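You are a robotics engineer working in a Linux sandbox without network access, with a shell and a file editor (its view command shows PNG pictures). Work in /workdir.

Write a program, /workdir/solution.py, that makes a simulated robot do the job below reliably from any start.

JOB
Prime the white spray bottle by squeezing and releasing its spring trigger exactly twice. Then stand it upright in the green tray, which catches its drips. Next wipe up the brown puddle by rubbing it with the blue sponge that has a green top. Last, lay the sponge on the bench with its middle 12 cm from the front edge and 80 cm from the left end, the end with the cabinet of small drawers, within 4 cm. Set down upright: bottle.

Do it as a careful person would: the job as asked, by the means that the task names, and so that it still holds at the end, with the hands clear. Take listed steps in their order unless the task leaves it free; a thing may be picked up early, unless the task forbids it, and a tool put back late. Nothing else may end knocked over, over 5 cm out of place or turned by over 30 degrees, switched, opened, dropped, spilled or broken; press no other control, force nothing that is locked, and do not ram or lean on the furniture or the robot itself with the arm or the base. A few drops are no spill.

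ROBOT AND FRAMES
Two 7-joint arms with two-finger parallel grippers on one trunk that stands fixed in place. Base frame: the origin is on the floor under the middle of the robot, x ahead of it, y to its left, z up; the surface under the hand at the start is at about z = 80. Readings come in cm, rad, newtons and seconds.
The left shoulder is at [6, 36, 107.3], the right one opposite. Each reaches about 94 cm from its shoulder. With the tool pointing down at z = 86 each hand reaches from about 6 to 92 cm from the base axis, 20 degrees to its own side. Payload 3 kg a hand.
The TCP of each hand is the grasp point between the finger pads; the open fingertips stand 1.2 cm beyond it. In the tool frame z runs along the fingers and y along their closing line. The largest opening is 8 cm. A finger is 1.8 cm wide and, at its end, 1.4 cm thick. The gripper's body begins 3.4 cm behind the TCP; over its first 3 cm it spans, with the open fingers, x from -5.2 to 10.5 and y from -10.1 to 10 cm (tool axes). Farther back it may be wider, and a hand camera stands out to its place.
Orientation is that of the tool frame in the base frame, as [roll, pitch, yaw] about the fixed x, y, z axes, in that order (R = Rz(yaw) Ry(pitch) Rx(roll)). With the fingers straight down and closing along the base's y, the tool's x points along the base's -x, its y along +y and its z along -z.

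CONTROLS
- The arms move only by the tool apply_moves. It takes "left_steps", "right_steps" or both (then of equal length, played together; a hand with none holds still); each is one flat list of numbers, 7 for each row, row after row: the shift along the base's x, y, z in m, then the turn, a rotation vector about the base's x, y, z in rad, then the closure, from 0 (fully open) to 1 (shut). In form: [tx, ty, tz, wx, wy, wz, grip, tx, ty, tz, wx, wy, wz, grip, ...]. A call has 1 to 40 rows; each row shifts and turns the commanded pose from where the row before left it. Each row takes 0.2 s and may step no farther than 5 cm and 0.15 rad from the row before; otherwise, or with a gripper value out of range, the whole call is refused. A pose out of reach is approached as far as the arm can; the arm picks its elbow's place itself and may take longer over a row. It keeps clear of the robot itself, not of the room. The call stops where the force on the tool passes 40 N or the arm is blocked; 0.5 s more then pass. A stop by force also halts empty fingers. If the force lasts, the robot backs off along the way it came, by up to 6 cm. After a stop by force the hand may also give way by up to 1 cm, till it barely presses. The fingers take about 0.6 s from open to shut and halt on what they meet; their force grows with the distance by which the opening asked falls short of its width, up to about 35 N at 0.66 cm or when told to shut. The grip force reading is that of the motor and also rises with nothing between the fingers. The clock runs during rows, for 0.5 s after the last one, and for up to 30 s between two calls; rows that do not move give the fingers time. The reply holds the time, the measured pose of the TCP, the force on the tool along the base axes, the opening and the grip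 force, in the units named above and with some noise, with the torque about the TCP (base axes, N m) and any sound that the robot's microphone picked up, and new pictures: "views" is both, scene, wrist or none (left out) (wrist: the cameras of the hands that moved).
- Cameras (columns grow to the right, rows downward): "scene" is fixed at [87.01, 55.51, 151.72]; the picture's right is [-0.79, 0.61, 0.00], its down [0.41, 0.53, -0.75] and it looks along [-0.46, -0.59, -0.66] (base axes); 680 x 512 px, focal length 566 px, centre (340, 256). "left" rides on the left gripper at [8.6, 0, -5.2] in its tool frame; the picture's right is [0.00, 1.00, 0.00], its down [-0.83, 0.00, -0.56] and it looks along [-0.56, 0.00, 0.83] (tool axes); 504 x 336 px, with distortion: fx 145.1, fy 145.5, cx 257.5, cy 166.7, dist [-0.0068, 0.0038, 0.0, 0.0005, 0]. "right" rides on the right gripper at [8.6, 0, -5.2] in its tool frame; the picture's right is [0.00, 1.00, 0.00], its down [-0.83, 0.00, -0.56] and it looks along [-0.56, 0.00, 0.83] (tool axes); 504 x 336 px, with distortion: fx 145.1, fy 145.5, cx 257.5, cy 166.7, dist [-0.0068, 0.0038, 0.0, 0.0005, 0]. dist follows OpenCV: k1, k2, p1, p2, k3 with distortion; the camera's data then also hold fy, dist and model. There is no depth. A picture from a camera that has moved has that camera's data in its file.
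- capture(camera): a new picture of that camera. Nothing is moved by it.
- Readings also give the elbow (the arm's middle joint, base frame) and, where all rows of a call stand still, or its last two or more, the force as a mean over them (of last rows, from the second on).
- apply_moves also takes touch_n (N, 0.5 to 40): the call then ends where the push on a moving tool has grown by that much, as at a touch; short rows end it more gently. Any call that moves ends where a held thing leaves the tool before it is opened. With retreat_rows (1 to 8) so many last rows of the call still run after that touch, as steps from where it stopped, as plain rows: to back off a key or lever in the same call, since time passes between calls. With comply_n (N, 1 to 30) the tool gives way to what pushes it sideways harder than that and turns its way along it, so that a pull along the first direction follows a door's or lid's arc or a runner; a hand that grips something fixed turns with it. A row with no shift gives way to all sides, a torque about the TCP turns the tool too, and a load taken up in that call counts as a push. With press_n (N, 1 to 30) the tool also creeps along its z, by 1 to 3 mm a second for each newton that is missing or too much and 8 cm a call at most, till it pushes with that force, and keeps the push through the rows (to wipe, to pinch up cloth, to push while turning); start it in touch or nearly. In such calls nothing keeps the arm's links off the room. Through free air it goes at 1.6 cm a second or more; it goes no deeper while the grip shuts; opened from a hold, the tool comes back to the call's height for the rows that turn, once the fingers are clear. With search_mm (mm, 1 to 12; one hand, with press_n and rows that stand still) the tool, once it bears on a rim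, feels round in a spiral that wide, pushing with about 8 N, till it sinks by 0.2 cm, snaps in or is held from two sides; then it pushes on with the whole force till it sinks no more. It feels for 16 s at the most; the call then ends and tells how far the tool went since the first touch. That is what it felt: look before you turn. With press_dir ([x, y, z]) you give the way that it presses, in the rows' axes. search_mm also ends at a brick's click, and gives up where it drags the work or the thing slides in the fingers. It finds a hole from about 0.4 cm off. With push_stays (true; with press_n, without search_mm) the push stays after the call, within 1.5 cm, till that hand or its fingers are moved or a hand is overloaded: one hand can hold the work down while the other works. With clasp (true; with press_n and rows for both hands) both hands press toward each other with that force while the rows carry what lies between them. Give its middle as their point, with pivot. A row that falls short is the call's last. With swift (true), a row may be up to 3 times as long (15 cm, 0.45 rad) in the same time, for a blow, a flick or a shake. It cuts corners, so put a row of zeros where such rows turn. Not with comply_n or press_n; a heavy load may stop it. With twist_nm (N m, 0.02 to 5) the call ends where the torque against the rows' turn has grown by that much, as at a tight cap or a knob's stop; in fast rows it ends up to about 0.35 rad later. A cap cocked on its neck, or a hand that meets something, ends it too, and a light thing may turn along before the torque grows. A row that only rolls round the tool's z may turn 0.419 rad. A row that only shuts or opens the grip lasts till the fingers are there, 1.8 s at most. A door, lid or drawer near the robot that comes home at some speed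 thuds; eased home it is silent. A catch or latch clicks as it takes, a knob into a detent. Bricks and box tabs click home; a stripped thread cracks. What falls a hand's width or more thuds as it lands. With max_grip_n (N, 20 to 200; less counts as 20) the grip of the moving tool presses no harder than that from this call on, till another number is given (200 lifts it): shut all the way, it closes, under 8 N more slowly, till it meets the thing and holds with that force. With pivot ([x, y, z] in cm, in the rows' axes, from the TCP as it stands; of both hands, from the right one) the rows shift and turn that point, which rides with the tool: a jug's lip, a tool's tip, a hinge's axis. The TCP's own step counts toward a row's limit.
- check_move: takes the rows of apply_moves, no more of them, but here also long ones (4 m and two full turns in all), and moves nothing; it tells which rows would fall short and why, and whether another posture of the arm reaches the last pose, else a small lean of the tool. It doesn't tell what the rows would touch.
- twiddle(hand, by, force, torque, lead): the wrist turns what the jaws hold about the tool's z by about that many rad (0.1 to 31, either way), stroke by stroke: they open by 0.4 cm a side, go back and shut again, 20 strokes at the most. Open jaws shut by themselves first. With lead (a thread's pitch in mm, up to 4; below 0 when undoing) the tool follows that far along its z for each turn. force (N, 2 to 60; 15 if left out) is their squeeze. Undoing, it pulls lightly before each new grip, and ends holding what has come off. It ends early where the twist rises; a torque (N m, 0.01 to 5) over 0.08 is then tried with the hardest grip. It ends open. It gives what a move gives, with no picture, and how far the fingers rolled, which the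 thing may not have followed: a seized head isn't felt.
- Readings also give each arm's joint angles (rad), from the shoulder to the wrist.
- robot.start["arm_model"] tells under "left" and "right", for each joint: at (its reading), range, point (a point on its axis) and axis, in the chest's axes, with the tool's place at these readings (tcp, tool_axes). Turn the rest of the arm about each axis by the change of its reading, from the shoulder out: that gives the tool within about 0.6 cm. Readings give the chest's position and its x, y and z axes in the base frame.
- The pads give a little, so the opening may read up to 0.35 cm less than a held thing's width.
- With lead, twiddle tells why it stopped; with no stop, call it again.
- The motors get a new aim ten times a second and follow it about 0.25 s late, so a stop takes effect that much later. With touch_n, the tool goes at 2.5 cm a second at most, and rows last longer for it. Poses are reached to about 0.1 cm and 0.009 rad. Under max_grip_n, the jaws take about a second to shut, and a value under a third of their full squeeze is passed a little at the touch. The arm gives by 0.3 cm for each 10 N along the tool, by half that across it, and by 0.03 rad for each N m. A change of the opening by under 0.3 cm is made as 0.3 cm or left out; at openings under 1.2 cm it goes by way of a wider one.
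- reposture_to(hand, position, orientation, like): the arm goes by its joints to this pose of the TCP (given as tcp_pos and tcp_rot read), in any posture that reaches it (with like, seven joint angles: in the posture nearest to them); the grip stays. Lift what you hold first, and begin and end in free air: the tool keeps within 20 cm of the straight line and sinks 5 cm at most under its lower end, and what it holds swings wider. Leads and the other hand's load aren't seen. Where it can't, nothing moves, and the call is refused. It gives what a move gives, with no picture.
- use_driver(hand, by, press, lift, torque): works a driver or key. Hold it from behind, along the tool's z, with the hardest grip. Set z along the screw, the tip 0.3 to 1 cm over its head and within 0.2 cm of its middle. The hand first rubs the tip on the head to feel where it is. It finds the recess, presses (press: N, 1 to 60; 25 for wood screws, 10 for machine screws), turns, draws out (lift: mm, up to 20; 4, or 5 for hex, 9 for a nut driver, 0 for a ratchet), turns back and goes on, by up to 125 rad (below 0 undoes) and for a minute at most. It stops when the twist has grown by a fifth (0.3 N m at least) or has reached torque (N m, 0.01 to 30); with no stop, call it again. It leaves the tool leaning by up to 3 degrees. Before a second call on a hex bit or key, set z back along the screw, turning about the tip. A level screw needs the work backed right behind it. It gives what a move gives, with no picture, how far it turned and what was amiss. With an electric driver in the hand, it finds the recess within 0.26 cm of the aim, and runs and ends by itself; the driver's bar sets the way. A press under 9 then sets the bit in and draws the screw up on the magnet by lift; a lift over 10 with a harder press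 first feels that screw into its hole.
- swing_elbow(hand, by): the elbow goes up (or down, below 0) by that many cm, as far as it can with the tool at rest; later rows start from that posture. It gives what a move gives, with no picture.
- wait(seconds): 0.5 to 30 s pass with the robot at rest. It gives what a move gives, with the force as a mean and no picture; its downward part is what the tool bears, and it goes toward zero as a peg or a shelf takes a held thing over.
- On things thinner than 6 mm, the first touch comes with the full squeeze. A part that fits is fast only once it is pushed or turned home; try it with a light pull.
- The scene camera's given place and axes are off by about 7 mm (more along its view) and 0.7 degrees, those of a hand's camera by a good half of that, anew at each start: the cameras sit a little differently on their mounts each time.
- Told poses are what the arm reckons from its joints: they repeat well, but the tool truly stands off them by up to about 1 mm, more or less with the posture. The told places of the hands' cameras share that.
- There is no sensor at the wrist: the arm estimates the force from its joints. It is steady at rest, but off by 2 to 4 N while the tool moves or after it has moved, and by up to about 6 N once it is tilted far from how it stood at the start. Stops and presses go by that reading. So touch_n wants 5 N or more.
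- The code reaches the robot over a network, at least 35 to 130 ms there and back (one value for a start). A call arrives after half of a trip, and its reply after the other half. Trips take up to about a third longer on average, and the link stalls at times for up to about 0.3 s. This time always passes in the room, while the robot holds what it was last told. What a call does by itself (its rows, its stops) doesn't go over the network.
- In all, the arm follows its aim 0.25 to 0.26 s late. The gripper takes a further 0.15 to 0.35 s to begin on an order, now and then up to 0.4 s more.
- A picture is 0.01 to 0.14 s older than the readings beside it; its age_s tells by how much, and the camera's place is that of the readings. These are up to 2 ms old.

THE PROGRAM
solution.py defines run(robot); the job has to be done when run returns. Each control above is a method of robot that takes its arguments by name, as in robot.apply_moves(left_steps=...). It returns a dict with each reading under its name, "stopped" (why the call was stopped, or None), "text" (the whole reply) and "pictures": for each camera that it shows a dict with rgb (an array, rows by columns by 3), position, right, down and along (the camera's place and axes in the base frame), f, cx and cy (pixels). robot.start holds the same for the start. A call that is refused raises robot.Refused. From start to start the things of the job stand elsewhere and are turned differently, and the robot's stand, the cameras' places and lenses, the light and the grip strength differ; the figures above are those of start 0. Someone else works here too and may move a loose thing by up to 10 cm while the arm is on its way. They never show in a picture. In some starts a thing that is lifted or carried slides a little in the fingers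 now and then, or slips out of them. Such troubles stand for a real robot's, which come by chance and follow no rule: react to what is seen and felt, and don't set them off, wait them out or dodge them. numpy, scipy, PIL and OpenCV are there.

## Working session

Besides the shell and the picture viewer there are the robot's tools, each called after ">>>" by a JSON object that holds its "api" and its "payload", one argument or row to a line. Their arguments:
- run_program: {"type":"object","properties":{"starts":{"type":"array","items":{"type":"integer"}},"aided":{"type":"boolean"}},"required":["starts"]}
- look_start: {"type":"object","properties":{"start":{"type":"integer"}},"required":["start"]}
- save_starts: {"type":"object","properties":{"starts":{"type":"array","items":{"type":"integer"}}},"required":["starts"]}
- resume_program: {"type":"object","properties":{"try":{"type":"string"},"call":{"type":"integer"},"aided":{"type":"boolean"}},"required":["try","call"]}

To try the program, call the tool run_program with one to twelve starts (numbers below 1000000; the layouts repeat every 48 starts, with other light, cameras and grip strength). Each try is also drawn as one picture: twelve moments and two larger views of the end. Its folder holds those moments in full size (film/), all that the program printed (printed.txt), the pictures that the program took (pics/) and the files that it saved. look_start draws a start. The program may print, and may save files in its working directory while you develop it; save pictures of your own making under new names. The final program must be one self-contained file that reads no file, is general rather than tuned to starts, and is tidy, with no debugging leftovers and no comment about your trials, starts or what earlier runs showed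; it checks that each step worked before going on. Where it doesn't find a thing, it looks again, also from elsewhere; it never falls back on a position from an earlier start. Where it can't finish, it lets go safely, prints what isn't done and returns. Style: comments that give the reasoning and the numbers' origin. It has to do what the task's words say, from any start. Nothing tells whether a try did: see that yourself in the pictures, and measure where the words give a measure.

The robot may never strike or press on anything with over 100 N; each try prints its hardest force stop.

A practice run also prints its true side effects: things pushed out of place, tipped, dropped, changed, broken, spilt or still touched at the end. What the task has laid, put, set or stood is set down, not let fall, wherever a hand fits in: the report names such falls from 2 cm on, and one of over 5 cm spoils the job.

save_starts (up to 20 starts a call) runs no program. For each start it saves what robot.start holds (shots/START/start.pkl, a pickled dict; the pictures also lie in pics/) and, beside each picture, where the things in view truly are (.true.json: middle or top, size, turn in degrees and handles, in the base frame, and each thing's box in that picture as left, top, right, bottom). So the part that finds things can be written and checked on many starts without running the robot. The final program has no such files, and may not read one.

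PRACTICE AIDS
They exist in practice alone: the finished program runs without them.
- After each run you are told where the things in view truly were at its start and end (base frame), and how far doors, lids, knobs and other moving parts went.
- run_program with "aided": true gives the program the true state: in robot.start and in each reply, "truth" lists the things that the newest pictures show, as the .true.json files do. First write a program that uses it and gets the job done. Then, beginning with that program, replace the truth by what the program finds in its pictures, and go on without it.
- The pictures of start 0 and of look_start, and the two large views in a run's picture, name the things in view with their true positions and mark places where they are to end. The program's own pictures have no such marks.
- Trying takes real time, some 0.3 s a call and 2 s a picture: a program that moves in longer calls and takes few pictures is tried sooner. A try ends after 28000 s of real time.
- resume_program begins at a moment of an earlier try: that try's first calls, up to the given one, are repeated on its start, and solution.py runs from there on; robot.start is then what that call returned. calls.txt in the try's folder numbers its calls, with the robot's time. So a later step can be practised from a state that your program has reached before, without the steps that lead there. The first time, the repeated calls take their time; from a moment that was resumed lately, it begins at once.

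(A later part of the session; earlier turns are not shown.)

```bash
cd /workdir; d=$(ls -d runs/* | tail -1); echo $d; cut -c1-190 $d/log.txt
```

```text
runs/007_start3
1 1.8 get_ready/rise/move apply r [62.2, -22.51, 119.98] F [-0.1, -1.6, 0.7] w 8.0 g 0.1  
2 3.2 get_ready/rise/move apply l [58.77, 18.75, 119.95] F [1.9, 1.0, -1.1] w 8.0 g 0.1  
3 4.9 get_ready/calibrate/travel repos r [41.86, -58.06, 120.02] F [1.8, -0.5, 0.8] w 8.0 g 0.1  
5 7.4 get_ready/calibrate/travel repos l [41.95, 58.04, 119.97] F [0.6, -0.2, -3.0] w 8.0 g 0.1  
7 10.6 prime/find/travel repos r [65.02, -22.16, 119.93] F [0.7, -1.0, 2.3] w 8.0 g 0.1  
    search 8 bottle None TRUE [ 67.69 -11.3   79.95] 0
9 13.9 prime/find/travel repos r [56.05, -41.96, 119.97] F [1.6, -0.9, 2.3] w 8.0 g 0.1  
    search 10 bottle None TRUE [ 67.69 -11.3   79.95] 0
11 17.7 prime/find/travel repos r [56.03, 0.05, 119.99] F [-1.0, -1.7, 0.8] w 8.0 g 0.0  
    search 12 bottle [ 67.66 -11.27  80.  ] yaw -141 tilt 0 m 0.72 TRUE [ 67.69 -11.3   79.95] 0 ERR [-0.03  0.03  0.05] 3
13 22.8 prime/pump/travel repos r [55.13, -1.87, 120.01] F [0.5, -1.7, 1.7] w 8.0 g 0.0  
14 25.3 prime/pump/move apply r [56.6, 0.18, 98.66] F [-0.1, 1.6, 2.1] w 8.0 g 0.2  
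    track 15 bottle [ 67.89 -11.44  80.  ] yaw -143 tilt 0 m 0.83 TRUE [ 67.69 -11.3   79.95] 0 ERR [ 0.2  -0.14  0.05] 1
16 27.0 prime/pump/move apply r [61.99, -6.06, 97.48] F [-0.7, 2.1, 1.0] w 8.0 g 0.0  
    track 17 bottle [ 67.83 -11.39  80.  ] yaw -143 tilt 0 m 0.85 TRUE [ 67.69 -11.3   79.95] 0 ERR [ 0.14 -0.09  0.05] 1
18 28.3 prime/pump/move apply r [64.21, -9.12, 96.91] F [-0.8, 0.4, 2.4] w 8.0 g 0.0  
    track 19 bottle [ 67.8  -11.37  80.  ] yaw -143 tilt 0 m 0.86 TRUE [ 67.69 -11.3   79.95] 0 ERR [ 0.11 -0.07  0.05] 1
20 29.5 prime/pump/move apply r [64.21, -9.12, 97.01] F [0.1, 1.2, 1.5] w 8.0 g 0.1  
21 32.0 prime/pump/feel apply r [66.59, -12.3, 96.35] F [-0.7, 1.3, 1.6] w 8.0 g 0.1  
22 33.8 pump/stroke/grip apply r [66.59, -12.25, 96.38] F [0.2, 1.1, 1.0] w 5.13 g 38.5 click 
23 34.8 pump/stroke/grip wait r [66.59, -12.26, 96.38] F [0.2, 1.1, 1.0] w 5.13 g 38.3  
24 36.2 pump/stroke/grip apply r [66.58, -12.26, 96.37] F [-0.9, 0.4, 0.9] w 8.0 g 0.0  
25 37.3 pump/stroke/grip wait r [66.58, -12.26, 96.37] F [-0.9, 0.5, 0.8] w 8.0 g 0.0  
26 39.0 pump/stroke/grip apply r [66.57, -12.27, 96.4] F [-0.3, 0.6, 2.3] w 4.95 g 39.1 click 
27 40.1 pump/stroke/grip wait r [66.57, -12.27, 96.4] F [-0.3, 0.5, 2.3] w 4.95 g 38.4  
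28 41.7 pump/stroke/grip apply r [66.56, -12.27, 96.4] F [-0.4, 0.3, 2.6] w 7.96 g 0.1  
29 42.8 pump/stroke/grip wait r [66.56, -12.27, 96.4] F [-0.5, 0.3, 2.5] w 7.96 g 0.4  
30 43.9 prime/pump/grip apply r [66.56, -12.27, 96.4] F [-0.5, 0.3, 2.5] w 7.96 g 0.3  
31 45.0 prime/pump/grip wait r [66.56, -12.27, 96.4] F [-0.4, 0.2, 2.6] w 7.96 g 0.3  
32 47.4 prime/pump/move apply r [60.63, -4.39, 97.71] F [-1.4, 0.5, -2.2] w 7.96 g 0.0  
33 49.0 travel/rise/move apply r [60.57, -4.36, 105.88] F [-0.8, 0.6, -3.2] w 7.96 g 0.0  
34 50.9 travel/rise/move apply r [59.33, -5.96, 120.06] F [1.2, 0.8, -4.3] w 7.96 g 0.1  
35 53.5 stand_in_tray/find/travel repos r [65.0, -22.0, 120.03] F [0.2, 0.2, 1.4] w 7.96 g 0.1 thud, thud, thud 
    search 36 bottle None TRUE [ 10.83 -61.25  -8.05] 92
37 56.0 stand_in_tray/find/travel repos r [55.96, -41.98, 120.05] F [0.3, 0.7, 0.8] w 7.96 g 0.0  
    search 38 bottle None TRUE [ 10.28 -62.36  -9.05] 95
39 59.8 stand_in_tray/find/travel repos r [55.94, -0.02, 120.06] F [1.4, -2.4, 3.4] w 7.96 g 0.2  
    search 40 bottle None TRUE [ 10.28 -62.36  -9.05] 95
41 63.1 find/take_turn/travel repos r [41.96, -57.98, 119.99] F [0.4, 0.6, 1.2] w 7.96 g 0.1  
42 65.7 stand_in_tray/find/travel repos l [60.0, 20.12, 120.02] F [0.7, 0.0, 0.8] w 8.0 g 0.0  
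    search 43 bottle None TRUE [ 10.28 -62.36  -9.05] 95
44 68.2 stand_in_tray/find/travel repos l [56.01, 0.06, 120.03] F [2.2, 1.5, -0.1] w 8.0 g 0.1  
    search 45 bottle None TRUE [ 10.28 -62.36  -9.05] 95
46 72.8 stand_in_tray/find/travel repos l [56.0, 41.94, 120.02] F [0.6, 1.0, 0.4] w 8.0 g 0.1  
    search 47 bottle None TRUE [ 10.28 -62.36  -9.05] 95
PRINT stand_in_tray: the bottle is not to be seen
48 74.6 find/take_turn/travel repos l [41.92, 57.97, 120.02] F [4.2, 1.1, 1.0] w 8.0 g 0.1  
49 77.1 stand_in_tray/find/travel repos r [64.98, -22.14, 119.98] F [0.9, -0.9, 1.1] w 7.96 g 0.0  
    search 50 bottle None TRUE [ 10.28 -62.36  -9.05] 95
51 80.4 stand_in_tray/find/travel repos r [56.07, -41.97, 120.05] F [1.5, -1.2, 1.4] w 7.96 g 0.1  
    search 52 bottle None TRUE [ 10.28 -62.36  -9.05] 95
53 84.2 stand_in_tray/find/travel repos r [55.99, 0.06, 119.98] F [0.4, -0.8, 0.9] w 7.96 g 0.0  
    search 54 bottle None TRUE [ 10.28 -62.36  -9.05] 95
55 87.7 find/take_turn/travel repos r [42.0, -57.98, 119.97] F [0.8, 0.0, -0.1] w 7.96 g 0.0  
56 90.2 stand_in_tray/find/travel repos l [60.03, 20.09, 120.0] F [-0.3, 1.4, 0.3] w 8.0 g 0.1  
    search 57 bottle None TRUE [ 10.28 -62.36  -9.05] 95
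58 93.5 stand_in_tray/find/travel repos l [56.01, -0.02, 119.95] F [1.8, 1.6, 1.4] w 8.0 g 0.0  
    search 59 bottle None TRUE [ 10.28 -62.36  -9.05] 95
60 97.3 stand_in_tray/find/travel repos l [56.05, 42.03, 119.96] F [2.6, 1.1, -1.4] w 8.0 g 0.0  
    search 61 bottle None TRUE [ 10.28 -62.36  -9.05] 95
PRINT stand_in_tray: the bottle is not to be seen
62 99.6 find/take_turn/travel repos l [42.06, 57.9, 120.03] F [-0.2, 0.8, -0.2] w 8.0 g 0.1  
63 102.1 stand_in_tray/find/travel repos r [65.04, -22.13, 120.02] F [0.6, -0.5, 1.1] w 7.96 g 0.0  
    search 64 bottle None TRUE [ 10.28 -62.36  -9.05] 95
65 105.3 stand_in_tray/find/travel repos r [55.98, -41.97, 119.98] F [1.1, -0.3, 2.2] w 7.96 g 0.1  
    search 66 bottle None TRUE [ 10.28 -62.36  -9.05] 95
67 109.1 stand_in_tray/find/travel repos r [56.03, 0.04, 120.0] F [1.2, -1.3, 2.6] w 7.96 g 0.1  
    search 68 bottle None TRUE [ 10.28 -62.36  -9.05] 95
69 112.5 find/take_turn/travel repos r [41.95, -58.01, 120.02] F [0.1, 0.8, 3.4] w 7.96 g 0.1  
70 115.1 stand_in_tray/find/travel repos l [60.05, 20.15, 119.97] F [0.3, 2.6, -1.0] w 8.0 g 0.0  
    search 71 bottle None TRUE [ 10.28 -62.36  -9.05] 95
72 118.2 stand_in_tray/find/travel repos l [56.0, 0.0, 119.98] F [1.8, 2.2, 1.2] w 8.0 g 0.0  
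    search 73 bottle None TRUE [ 10.28 -62.36  -9.05] 95
74 122.0 stand_in_tray/find/travel repos l [55.97, 42.09, 119.97] F [1.3, 1.5, -0.7] w 8.0 g 0.1  
    search 75 bottle None TRUE [ 10.28 -62.36  -9.05] 95
PRINT stand_in_tray: the bottle is not to be seen
76 123.5 find/take_turn/travel repos l [42.0, 58.07, 119.98] F [2.1, -0.9, 0.7] w 8.0 g 0.1  
77 126.1 stand_in_tray/find/travel repos r [65.0, -22.17, 119.97] F [1.5, -0.7, 2.1] w 7.96 g 0.1  
    search 78 bottle None TRUE [ 10.28 -62.36  -9.05] 95
79 129.4 stand_in_tray/find/travel repos r [56.03, -41.95, 120.01] F [0.4, 0.2, 1.2] w 7.96 g 0.0  
    search 80 bottle None TRUE [ 10.28 -62.36  -9.05] 95
81 133.2 stand_in_tray/find/travel repos r [56.02, 0.04, 119.95] F [-0.1, 0.0, 1.4] w 7.96 g 0.0  
    search 82 bottle None TRUE [ 10.28 -62.36  -9.05] 95
83 136.6 find/take_turn/travel repos r [42.05, -57.99, 119.99] F [1.6, -0.8, 2.8] w 7.96 g 0.1  
84 138.5 stand_in_tray/find/travel repos l [60.06, 19.89, 119.98] F [-1.3, 2.0, 0.7] w 8.0 g 0.1  
    search 85 bottle None TRUE [ 10.28 -62.36  -9.05] 95
86 140.8 stand_in_tray/find/travel repos l [56.05, -0.01, 120.03] F [0.1, 2.2, 0.1] w 8.0 g 0.1  
    search 87 bottle None TRUE [ 10.28 -62.36  -9.05] 95
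88 144.6 stand_in_tray/find/travel repos l [56.03, 42.0, 119.98] F [0.6, 2.4, -1.5] w 8.0 g 0.1  
    search 89 bottle None TRUE [ 10.28 -62.36  -9.05] 95
PRINT stand_in_tray: the bottle is not to be seen
90 146.4 find/take_turn/travel repos l [41.95, 58.1, 120.0] F [1.0, 0.7, 1.6] w 8.0 g 0.0  
91 149.0 stand_in_tray/find/travel repos r [65.03, -22.07, 120.01] F [1.6, 0.0, 1.2] w 7.96 g 0.0  
    search 92 bottle None TRUE [ 10.28 -62.36  -9.05] 95
93 151.4 stand_in_tray/find/travel repos r [56.04, -42.06, 119.93] F [0.2, 0.9, 2.7] w 7.96 g 0.0  
    search 94 bottle None TRUE [ 10.28 -62.36  -9.05] 95
95 155.2 stand_in_tray/find/travel repos r [55.98, -0.04, 119.99] F [0.9, -1.0, 2.4] w 7.96 g 0.0  
    search 96 bottle None TRUE [ 10.28 -62.36  -9.05] 95
97 158.5 find/take_turn/travel repos r [42.02, -58.04, 119.93] F [-0.5, -0.3, 1.1] w 7.96 g 0.0  
98 161.1 stand_in_tray/find/travel repos l [60.0, 20.09, 119.99] F [-0.7, 1.2, -1.0] w 8.0 g 0.0  
    search 99 bottle None TRUE [ 10.28 -62.36  -9.05] 95
100 163.4 stand_in_tray/find/travel repos l [55.99, 0.08, 119.98] F [0.8, 0.6, 0.3] w 8.0 g 0.0  
    search 101 bottle None TRUE [ 10.28 -62.36  -9.05] 95
102 167.2 stand_in_tray/find/travel repos l [55.98, 42.12, 119.93] F [1.7, 0.3, 2.0] w 8.0 g 0.1  
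    search 103 bottle None TRUE [ 10.28 -62.36  -9.05] 95
PRINT stand_in_tray: the bottle is not to be seen
PRINT Not done: stand_in_tray, wipe, lay_sponge
mounts {'right': array([-0.17, -0.63, -0.08, -0.  ]), 'left': array([ 0.24, -0.32,  0.  ,  0.  ])} corner None clicks 2 strokes 2 puddle None cpu 10.157462998
```

```bash
cd /workdir && wc -l parts/*.py && cat parts/00_head.py parts/10_vision.py
```

```text
  128 parts/00_head.py
  328 parts/10_vision.py
  179 parts/20_kin.py
  153 parts/30_robot.py
  393 parts/40_job.py
   63 parts/90_dev.py
   27 parts/e1.py
   43 parts/e2.py
   43 parts/e3.py
   56 parts/xcore.py
 1413 total
"""Prime the spray bottle, stand it in the tray, wipe up the puddle, put the sponge away.

Lengths are in cm and angles in rad, in the base frame unless a tool or a thing's own
frame is named. Things are found by fitting coloured outline models to pictures; the hand
cameras do the fine work, after their mounts have been measured on the finger pads.
"""
import itertools
from dataclasses import dataclass

import cv2
import numpy as np
from scipy.ndimage import map_coordinates
from scipy.optimize import minimize
from scipy.spatial.transform import Rotation

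HANDS = ("right", "left")
UP = np.array([0.0, 0.0, 1.0])
BENCH_Z = 80.0      # given height of the top; setting down and wiping go by touch
OPEN = 8.0          # widest opening of the jaws


class Trouble(Exception):
    """A step did not work; the text says what was amiss."""


# ---------------------------------------------------------------------------- geometry

def rotation(vector):
    return Rotation.from_rotvec(vector).as_matrix()


def turn_between(start, end):
    """Rotation vector, about the base axes, that takes one orientation to another."""
    return Rotation.from_matrix(end @ start.T).as_rotvec()


def heading(yaw):
    return np.array([np.cos(yaw), np.sin(yaw), 0.0])


def wrap(angle, period=2 * np.pi):
    return (angle + period / 2) % period - period / 2


def tool_frame(fingers, closing):
    """Orientation whose z runs along `fingers` and whose y runs along `closing`."""
    return np.column_stack([np.cross(closing, fingers), closing, fingers])


def hand_down(yaw, lean=0.0):
    """Fingers down, the camera looking toward `yaw`; `lean` swings the fingers that way."""
    return tool_frame(heading(yaw) * np.sin(lean) - UP * np.cos(lean), heading(yaw + np.pi / 2))


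@dataclass
class Pose:
    """Place and orientation of a tool or a thing; `match` tells how well a picture agreed."""
    position: np.ndarray
    axes: np.ndarray
    match: float = 0.0

    @property
    def yaw(self):
        return np.arctan2(self.axes[1, 0], self.axes[0, 0])

    def place(self, points):
        """Points given in this pose's own frame, in the base frame."""
        return np.asarray(points, float) @ self.axes.T + self.position

    def local(self, points):
        return (np.asarray(points, float) - self.position) @ self.axes

    def holding(self, other):
        """A pose given in this pose's own frame, in the base frame."""
        return Pose(self.place(other.position), self.axes @ other.axes)

    def inverse(self):
        return Pose(self.local(np.zeros(3)), self.axes.T)

    def shifted(self, shift):
        return Pose(self.position + shift, self.axes)

    def back(self, length):
        """A tool's pose drawn back along its fingers."""
        return self.shifted(-length * self.axes[:, 2])

    def toward(self, other, share):
        return Pose(self.position + share * (other.position - self.position),
                    rotation(share * turn_between(self.axes, other.axes)) @ self.axes)


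def standing(x, y, yaw):
    return Pose(np.array([x, y, BENCH_Z]), rotation(UP * yaw))


def gap(one, other):
    """Distance between two poses, seen from above."""
    return np.linalg.norm((one.position - other.position)[:2])


def steps_between(one, other, length, angle):
    """How many steps of at most that length and angle lead from one pose to the other."""
    return int(np.ceil(max(np.linalg.norm(other.position - one.position) / length,
                           np.linalg.norm(turn_between(one.axes, other.axes)) / angle, 1)))


def box(xs, ys, zs):
    return np.array(list(itertools.product(xs, ys, zs)), float)


def oval(half_x, half_y, z, squareness=2.0):
    """Points round a level superellipse; squareness 2 gives a plain ellipse."""
    angles = np.linspace(0, 2 * np.pi, 20, endpoint=False)
    x, y = (np.sign(v) * np.abs(v) ** (2 / squareness) for v in (np.cos(angles), np.sin(angles)))
    return np.column_stack([half_x * x, half_y * y, np.full(20, z)])


def rounded(half_x, half_y, radius, z):
    """Points round a level rectangle with rounded corners."""
    ring = oval(radius, radius, z)
    return ring + np.sign(ring + 1e-9) * [half_x - radius, half_y - radius, 0]


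def slab(profile, half_width):
    """A side profile, given as (x, z) corners, drawn out along y."""
    return np.array([[x, y, z] for x, z in profile for y in (-half_width, half_width)])


# ------------------------------------------------------------------------------ things

@dataclass
class Shape:
    """A thing as convex coloured parts, with the origin under its middle on the bench."""
    name: str
    parts: list          # (colour or None, corner points)
    marks: tuple         # the colours that tell it apart; the first is searched for
    mark_z: float        # height of that first colour over the bench
    period: float        # turn after which it looks the same
    least_match: float   # a true fit overlaps better than this, other things worse

    def solids(self, pose):
        return [pose.place(points) for _, points in self.parts]

    def marked(self):
        return np.vstack([points for colour, points in self.parts if colour in self.marks])


# Measured on pictures taken square from the side. The nozzle points along +x and the
# origin lies under the neck.
BOTTLE = Shape("bottle", [
    (None, np.vstack([oval(4.1, 2.6, 0.0, 2.6), oval(4.1, 2.6, 8.0, 2.6)])),       # label
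    ("white", np.vstack([oval(4.1, 2.6, 8.0, 2.6), oval(1.4, 1.4, 13.5)])),        # shoulder
    ("white", np.vstack([oval(1.35, 1.35, 13.5), oval(1.35, 1.35, 16.0)])),        # neck
    ("orange", np.vstack([oval(1.6, 1.6, 16.0), oval(1.6, 1.6, 18.0)])),           # collar
    ("orange", np.vstack([oval(1.05, 1.05, 18.0), oval(1.05, 1.05, 19.4)])),       # stem
    ("orange", slab([(3.95, 15.3), (4.45, 15.3), (4.7, 17.3), (4.1, 17.3)], 0.6)),  # trigger
    ("orange", slab([(4.1, 17.3), (4.7, 17.3), (4.1, 20.0), (3.3, 19.9)], 0.6)),
    ("orange", box((4.6, 5.8), (-0.75, 0.75), (20.5, 22.0))),                      # nozzle
    ("white", slab([(-1.6, 19.3), (0.8, 19.4), (4.5, 20.3), (4.5, 22.4), (-1.6, 22.4)], 1.2)),
    ("white", slab([(-1.6, 19.3), (-1.6, 22.4), (-2.6, 21.9), (-3.6, 18.5), (-3.3, 18.1)], 1.2)),
], ("orange",), 17.0, 2 * np.pi, 0.55)

TRAY = Shape("tray", [
    ("green", np.vstack([rounded(7.3, 4.8, 0.8, 0.0), rounded(7.5, 5.0, 0.8, 2.2)])),
], ("green",), 1.0, np.pi, 0.7)

SPONGE = Shape("sponge", [
    ("blue", np.vstack([rounded(4.5, 3.0, 0.7, 0.0), rounded(4.5, 3.0, 0.7, 2.4)])),
    ("green", np.vstack([rounded(4.5, 3.0, 0.7, 2.4), rounded(4.4, 2.9, 0.7, 3.2)])),
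], ("green", "blue"), 3.0, np.pi, 0.7)


# ---------------------------------------------------------------------------- pictures

def white_balance(rgb):
    """Colour of grey in a picture: walls, floor and robot are its least warm large share."""
    pixels = cv2.blur(rgb, (5, 5))[::4, ::4].reshape(-1, 3).astype(np.float32)
    pixels = pixels[(pixels.min(1) > 50) & (pixels.max(1) < 245)]
    warmth = (pixels[:, 0] - pixels[:, 2]) / (pixels[:, 0] + pixels[:, 2])
    low, high = np.percentile(warmth, [10, 35])
    grey = pixels[(warmth >= low) & (warmth <= high)]
    return np.median(grey / grey.mean(1, keepdims=True), axis=0)


class View:
    """A picture with its camera, and how strongly (-1 to 1) each pixel shows each colour."""

    def __init__(self, picture, grey, mount_error=np.zeros(4)):
        axes = np.array([picture["right"], picture["down"], picture["along"]], float)
        self.position = np.array(picture["position"], float) + mount_error[:3] @ axes
        self.axes = rotation(UP * mount_error[3]) @ axes
        self.focal = np.array([picture["f"], picture.get("fy", picture["f"])])
        self.centre = np.array([picture["cx"], picture["cy"]])
        self.dist = np.array(picture.get("dist", np.zeros(5)), float)
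        self.size = np.array(picture["rgb"].shape[1::-1])
        self.seen = np.ones(picture["rgb"].shape[:2], np.float32)
        red, green, blue = cv2.split(cv2.GaussianBlur(picture["rgb"] / grey, (0, 0), 0.6))
        self.bright = (red + green + blue) / 3
        # Typical warmth: sponge foam -0.4, greys 0, wood 0.13, orange and puddle over 0.5.
        # Typical greenness: red things under -0.2, tray and scourer 0.2, all else about 0.
        # Each threshold lies about halfway between a colour and its nearest neighbour.
        self.warmth = (red - blue) / (red + blue + 10)
        self.greenness = (2 * green - red - blue) / (2 * green + red + blue + 20)
        margins = {
            "orange": [(self.warmth - 0.36) / 0.12, (self.greenness + 0.12) / 0.04],
            "white": [(0.07 - np.abs(self.warmth)) / 0.04, (0.06 - self.greenness) / 0.03],
            "green": [(self.greenness - 0.09) / 0.05, (0.2 - self.warmth) / 0.05],
            "blue": [(-0.17 - self.warmth) / 0.08, (0.09 - self.greenness) / 0.05],
        }
        self.colours = {name: np.clip(np.minimum(*pair), -1, 1).astype(np.float32)
                        for name, pair in margins.items()}

    def depth(self, points):
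        return (points - self.position) @ self.axes[2]

    def project(self, points):
        local = (points - self.position) @ self.axes.T
        flat = np.clip(local[..., :2] / np.maximum(local[..., 2:], 0.5), -3, 3)
        x, y = flat[..., 0], flat[..., 1]
        r2 = x * x + y * y
        k1, k2, p1, p2, k3 = self.dist
        radial = 1 + r2 * (k1 + r2 * (k2 + r2 * k3))
        bent = np.stack([x * radial + 2 * p1 * x * y + p2 * (r2 + 2 * x * x),
                         y * radial + 2 * p2 * x * y + p1 * (r2 + 2 * y * y)], -1)
        return bent * self.focal + self.centre

    def at_height(self, pixel, z):
        """Where a pixel's ray meets a level plane (the slight distortion is left out)."""
        ray = np.r_[(pixel - self.centre) / self.focal, 1] @ self.axes
        length = (z - self.position[2]) / ray[2] if abs(ray[2]) > 0.05 else -1
        return self.position + length * ray if length > 0 else None

    def shows(self, points):
        """The share of these points that lies in the picture and is not hidden."""
        seen = map_coordinates(self.seen, self.project(points).T[::-1], order=0)
        return np.mean(seen * (self.depth(points) > 1))

    def hide(self, solids):
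        """Marks what lies behind these convex solids as not seen."""
        for points in solids:
            if self.depth(points).max() > 1:
                outline = cv2.convexHull(np.round(self.project(points)).astype(np.int32))
                cv2.fillConvexPoly(self.seen, outline, 0)

    def from_above(self, layer, xs, ys):
        """A layer resampled on a grid on the bench (rows along x); NaN where not seen."""
        points = np.stack(np.broadcast_arrays(xs[:, None], ys[None, :], BENCH_Z), -1)
        pixels = self.project(points).astype(np.float32)
        pixels[self.depth(points) < 1] = -10
        layer = np.where(self.seen > 0, layer, np.nan).astype(np.float32)
        return cv2.remap(layer, pixels, None, cv2.INTER_LINEAR, borderValue=np.nan)


class Patch:
    """The part of a view round a thing, enlarged so that outlines fit to under a pixel."""

    def __init__(self, view, shape, near, slack, pixels):
        self.view, self.shape = view, shape
        corners = np.vstack([points for colour, points in shape.parts if colour])
        spread = box(*[(-slack, slack)] * 2, (0,))
        around = view.project((near.place(corners)[:, None] + spread).reshape(-1, 3))
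        self.corner = np.clip(around.min(0) - 3, 0, view.size - 8)
        extent = np.clip(around.max(0) + 3, self.corner + 7, view.size - 1) - self.corner
        self.zoom = pixels / np.sqrt(extent.prod())
        warp = np.column_stack([np.eye(2), -self.corner]) * self.zoom
        size = tuple(int(n) for n in np.ceil(extent * self.zoom))
        self.seen = cv2.warpAffine(view.seen, warp, size)
        self.colours = {colour: cv2.warpAffine(view.colours[colour], warp, size) * self.seen
                        for colour in view.colours if any(colour == c for c, _ in shape.parts)}
        self.bounds = np.array([[p.min(0), p.max(0)] for _, p in shape.parts])
        self.points = np.vstack([p for _, p in shape.parts])
        self.splits = np.cumsum([len(p) for _, p in shape.parts])[:-1]
        self.codes = {colour: n + 2 for n, colour in enumerate(self.colours)} | {None: 1}

    def draw(self, pose):
        """Colour codes of the thing in this pose, its parts painted from far to near."""
        eye = (self.view.position - pose.position) @ pose.axes
        distances = np.linalg.norm(np.clip(eye, self.bounds[:, 0], self.bounds[:, 1]) - eye, axis=1)
        pixels = (self.view.project(pose.place(self.points)) - self.corner) * self.zoom
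        outlines = np.split(np.round(pixels * 8).astype(np.int32), self.splits)
        drawing = np.zeros(self.seen.shape, np.uint8)
        for n in np.argsort(-distances):
            code = self.codes[self.shape.parts[n][0]]
            cv2.fillConvexPoly(drawing, cv2.convexHull(outlines[n]), code, shift=3)
        return drawing

    def score(self, pose):
        """Pixels that agree with the pose less those that don't. White counts little, since
        walls and floor are as colourless as the bottle."""
        drawing = self.draw(pose)
        return sum((1 if colour in self.shape.marks else 0.15)
                   * layer[drawing == self.codes[colour]].sum()
                   for colour, layer in self.colours.items()) / self.zoom ** 2

    def match(self, pose):
        """Overlap over union of the drawn and the seen marks; 0 if too little of them shows."""
        drawing = self.draw(pose)
        cm = self.zoom * self.view.focal[0] / max(self.view.depth(pose.place(self.points)).mean(), 1)
        near = cv2.distanceTransform((drawing == 0).astype(np.uint8), cv2.DIST_L2, 3) < cm
        both = either = 0
        for colour in self.shape.marks:
            drawn = (drawing == self.codes[colour]) & (self.seen > 0.5)
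            shown = (self.colours[colour] > 0) & near & (drawing != self.codes[None])
            both += (drawn & shown).sum()
            either += (drawn | shown).sum()
        if "white" in self.colours and self.colours["white"][drawing == self.codes["white"]].sum() < 0:
            return 0.0
        enough = max(1.5 * cm ** 2, 25 * self.zoom ** 2)
        return both / either if both > enough else 0.0


def best_of(cost, start, steps):
    simplex = np.vstack([np.zeros(len(steps)), np.diag(steps)]) + start
    options = {"initial_simplex": simplex, "xatol": 0.01, "fatol": np.inf, "maxfev": 250}
    return minimize(cost, start, method="Nelder-Mead", options=options).x


def on_bench(values):
    """How a standing thing can differ from a guess: two shifts and a turn."""
    return Pose(np.array([values[0], values[1], 0.0]), rotation(UP * values[2]))


def in_jaws(values):
    """How the held bottle can: it slides in the plane of the pads and swings about them."""
    swing, pads = rotation([0, values[2] / 3, 0]), UP * 20
    return Pose(np.array([values[0], 0.0, values[1]]) + pads - swing @ pads, swing)


def refine(view, shape, pose, freedom=on_bench):
    """The pose close to the given one that agrees best with the view."""
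    for slack, pixels, steps in ((3.0, 150, (1.0, 1.0, 0.3)), (1.5, 260, (0.3, 0.3, 0.08))):
        patch = Patch(view, shape, pose, slack, pixels)
        change = best_of(lambda v: -patch.score(pose.holding(freedom(v))), np.zeros(3), steps)
        pose = pose.holding(freedom(change))
    pose.match = patch.match(pose)
    return pose


def search(view, shape):
    """A standing thing, if it is well in view anywhere in the arms' reach, else None."""
    mask = (view.colours[shape.marks[0]] * view.seen > 0).astype(np.uint8)
    _, _, stats, middles = cv2.connectedComponentsWithStats(mask)
    guesses = []
    for area, middle in zip(stats[1:, cv2.CC_STAT_AREA], middles[1:]):
        spot = view.at_height(middle, BENCH_Z + shape.mark_z)
        if spot is None or not (35 < spot[0] < 100 and abs(spot[1]) < 85):
            continue
        if area < 12 or area * (view.depth(spot) / view.focal[0]) ** 2 < 1.5:     # under 1.5 cm2
            continue
        patch = Patch(view, shape, standing(*spot[:2], 0.0), 6.0, 130)
        poses = [standing(*spot[:2], yaw) for yaw in np.arange(0, shape.period, np.pi / 8)]
        poses.sort(key=patch.score, reverse=True)
        other_way = [p for p in poses if abs(wrap(p.yaw - poses[0].yaw, shape.period)) > 1]
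        guesses += [(patch.match(pose), pose) for pose in (poses[0], other_way[0])]
    guesses.sort(key=lambda guess: -guess[0])
    fits = [refine(view, shape, pose) for _, pose in guesses[:5]]
    fits = [fit for fit in fits
            if fit.match > shape.least_match and view.shows(fit.place(shape.marked())) > 0.6]
    return max(fits, key=lambda fit: fit.match, default=None)


def track(view, shape, pose):
    """A thing's present pose in a view: where it was expected or elsewhere, else None."""
    fit = refine(view, shape, pose)
    if fit.match > shape.least_match + 0.1 and gap(fit, pose) < 1.5:
        return fit
    fits = [fit] if fit.match > shape.least_match else []
    return max(filter(None, [*fits, search(view, shape)]), key=lambda f: f.match, default=None)


def brown_patches(view, xs, ys):
    """Brown wet patches within a grid on the bench, each as the points that it covers."""
    brown = (view.from_above(view.warmth, xs, ys) > 0.28) & (view.from_above(view.greenness, xs, ys) > -0.12)
    count, labels = cv2.connectedComponents(brown.astype(np.uint8))
    cells = (np.nonzero(labels == n) for n in range(1, count))
    return [np.column_stack([xs[rows], ys[columns]]) for rows, columns in cells]


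def wood_edge(warmth, across, along):
    """The straight line at which grey turns to wood as `across` grows, as (place at along = 0,
    slope), or None. `warmth` has a row for each value of `across`."""
    rise = np.zeros_like(warmth)
    tame = warmth.clip(-0.02, 0.16)     # so that no coloured thing outweighs the wood
    rise[2:-2] = np.nan_to_num(tame[4:] + tame[3:-1] - tame[1:-3] - tame[:-4]) / 2
    best = (0.03, None)     # wood is about 0.1 warmer than floor and wall; part may be hidden
    rows = np.arange(len(across))[:, None]
    for slope in np.linspace(-0.15, 0.15, 61):
        lines = rows + slope * (along - along.mean()) / (across[1] - across[0])
        columns = np.broadcast_to(np.arange(len(along)), lines.shape)
        strength = map_coordinates(rise, [lines, columns], order=1).mean(1)
        if strength.max() > best[0]:
            best = (strength.max(), (across[strength.argmax()] - slope * along.mean(), slope))
    return best[1]


def bench_corner(view):
    """The bench's front left corner, with x pointing to its back and y to its left, or None."""
    xs, ys = np.arange(35, 80, 0.4), np.arange(view.position[1], view.position[1] + 35, 0.5)
    front = wood_edge(view.from_above(view.warmth, xs, ys), xs, ys)
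    if front is None:
        return None
    # The end is sought along the first 20 cm behind the front edge, which are bare.
    xs = front[0] + front[1] * ys[-1] + np.arange(2, 20, 0.5)
    ys = np.arange(ys[0] + 80, ys[0], -0.4)
    end = wood_edge(view.from_above(view.warmth, xs, ys).T, ys, xs)
    if end is None:
        return None
    y = end[0] + end[1] * xs.mean()
    return standing(front[0] + front[1] * y, y, -np.arctan(front[1]))


def hand_solids(width):
    """Fingers and palm in the tool frame, a little over size, as the hand's camera sees them."""
    half = width / 2
    finger = np.vstack([box((-1.0, 1.0), (half - 0.1, half + 1.6), (1.3,)),
                        box((-1.2, 1.2), (half - 0.1, half + 2.9), (-3.6,))])
    return [finger, finger * [1, -1, 1], box((-2.0, 2.0), (-10, 10), (-6.0, -3.3))]


def mount_error(pictures, tool):
    """How a hand's camera is shifted (along its own axes) and rolled from its told place.

    The open pads are dark boxes at known places in the tool frame, so their outlines give
    the answer. `tool` is the hand's pose at the last picture. Only the pads are
    dark in all the pictures, which sets them off from dark things behind them.
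    """
    view = View(pictures[-1], np.ones(3))
    told_position, told_axes = view.position, view.axes
    lightest = np.log(np.max([p["rgb"].mean(2) for p in pictures], axis=0) + 20)
    pads = [tool.place(box((-0.92, 0.78), (side * 4.03, side * 4.96), (-0.42, 1.12)))
            for side in (-1, 1)]      # as fitted to many pictures of the open hand

    def contrast(error, image):
        view.position = told_position + error[:3] @ told_axes
        view.axes = rotation(UP * error[3] / 10) @ told_axes
        total = 0.0
        for pad in pads:
            corners = cv2.convexHull(view.project(pad).astype(np.float32))[:, 0]
            edges = np.roll(corners, -1, 0) - corners
            lengths = np.linalg.norm(edges, axis=1)
            outward = (edges[:, ::-1] * [1.5, -1.5] / lengths[:, None])[:, None]
            spots = corners[:, None] + edges[:, None] * np.linspace(0.1, 0.9, 6)[:, None]
            outside, inside = (map_coordinates(image, (spots + s * outward).T[::-1], order=1)
                               for s in (1, -1))
            total += np.tanh((outside - inside) / 0.8).mean(0) @ lengths / lengths.sum()
        return total / 2

    # The grid spans about four times the stated error of the mount.
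    soft, sharp = (cv2.GaussianBlur(lightest, (0, 0), sigma) for sigma in (2, 1))
    across = np.arange(-0.8, 0.9, 0.2)
    grid = itertools.product(across, across, np.arange(-1.8, 1.9, 0.3), [0])
    error = max(map(np.array, grid), key=lambda e: contrast(e, soft))
    error = best_of(lambda e: -contrast(e, sharp), error, [0.1] * 4)
    return error / [1, 1, 1, 10] if contrast(error, sharp) > 0.35 else None
```

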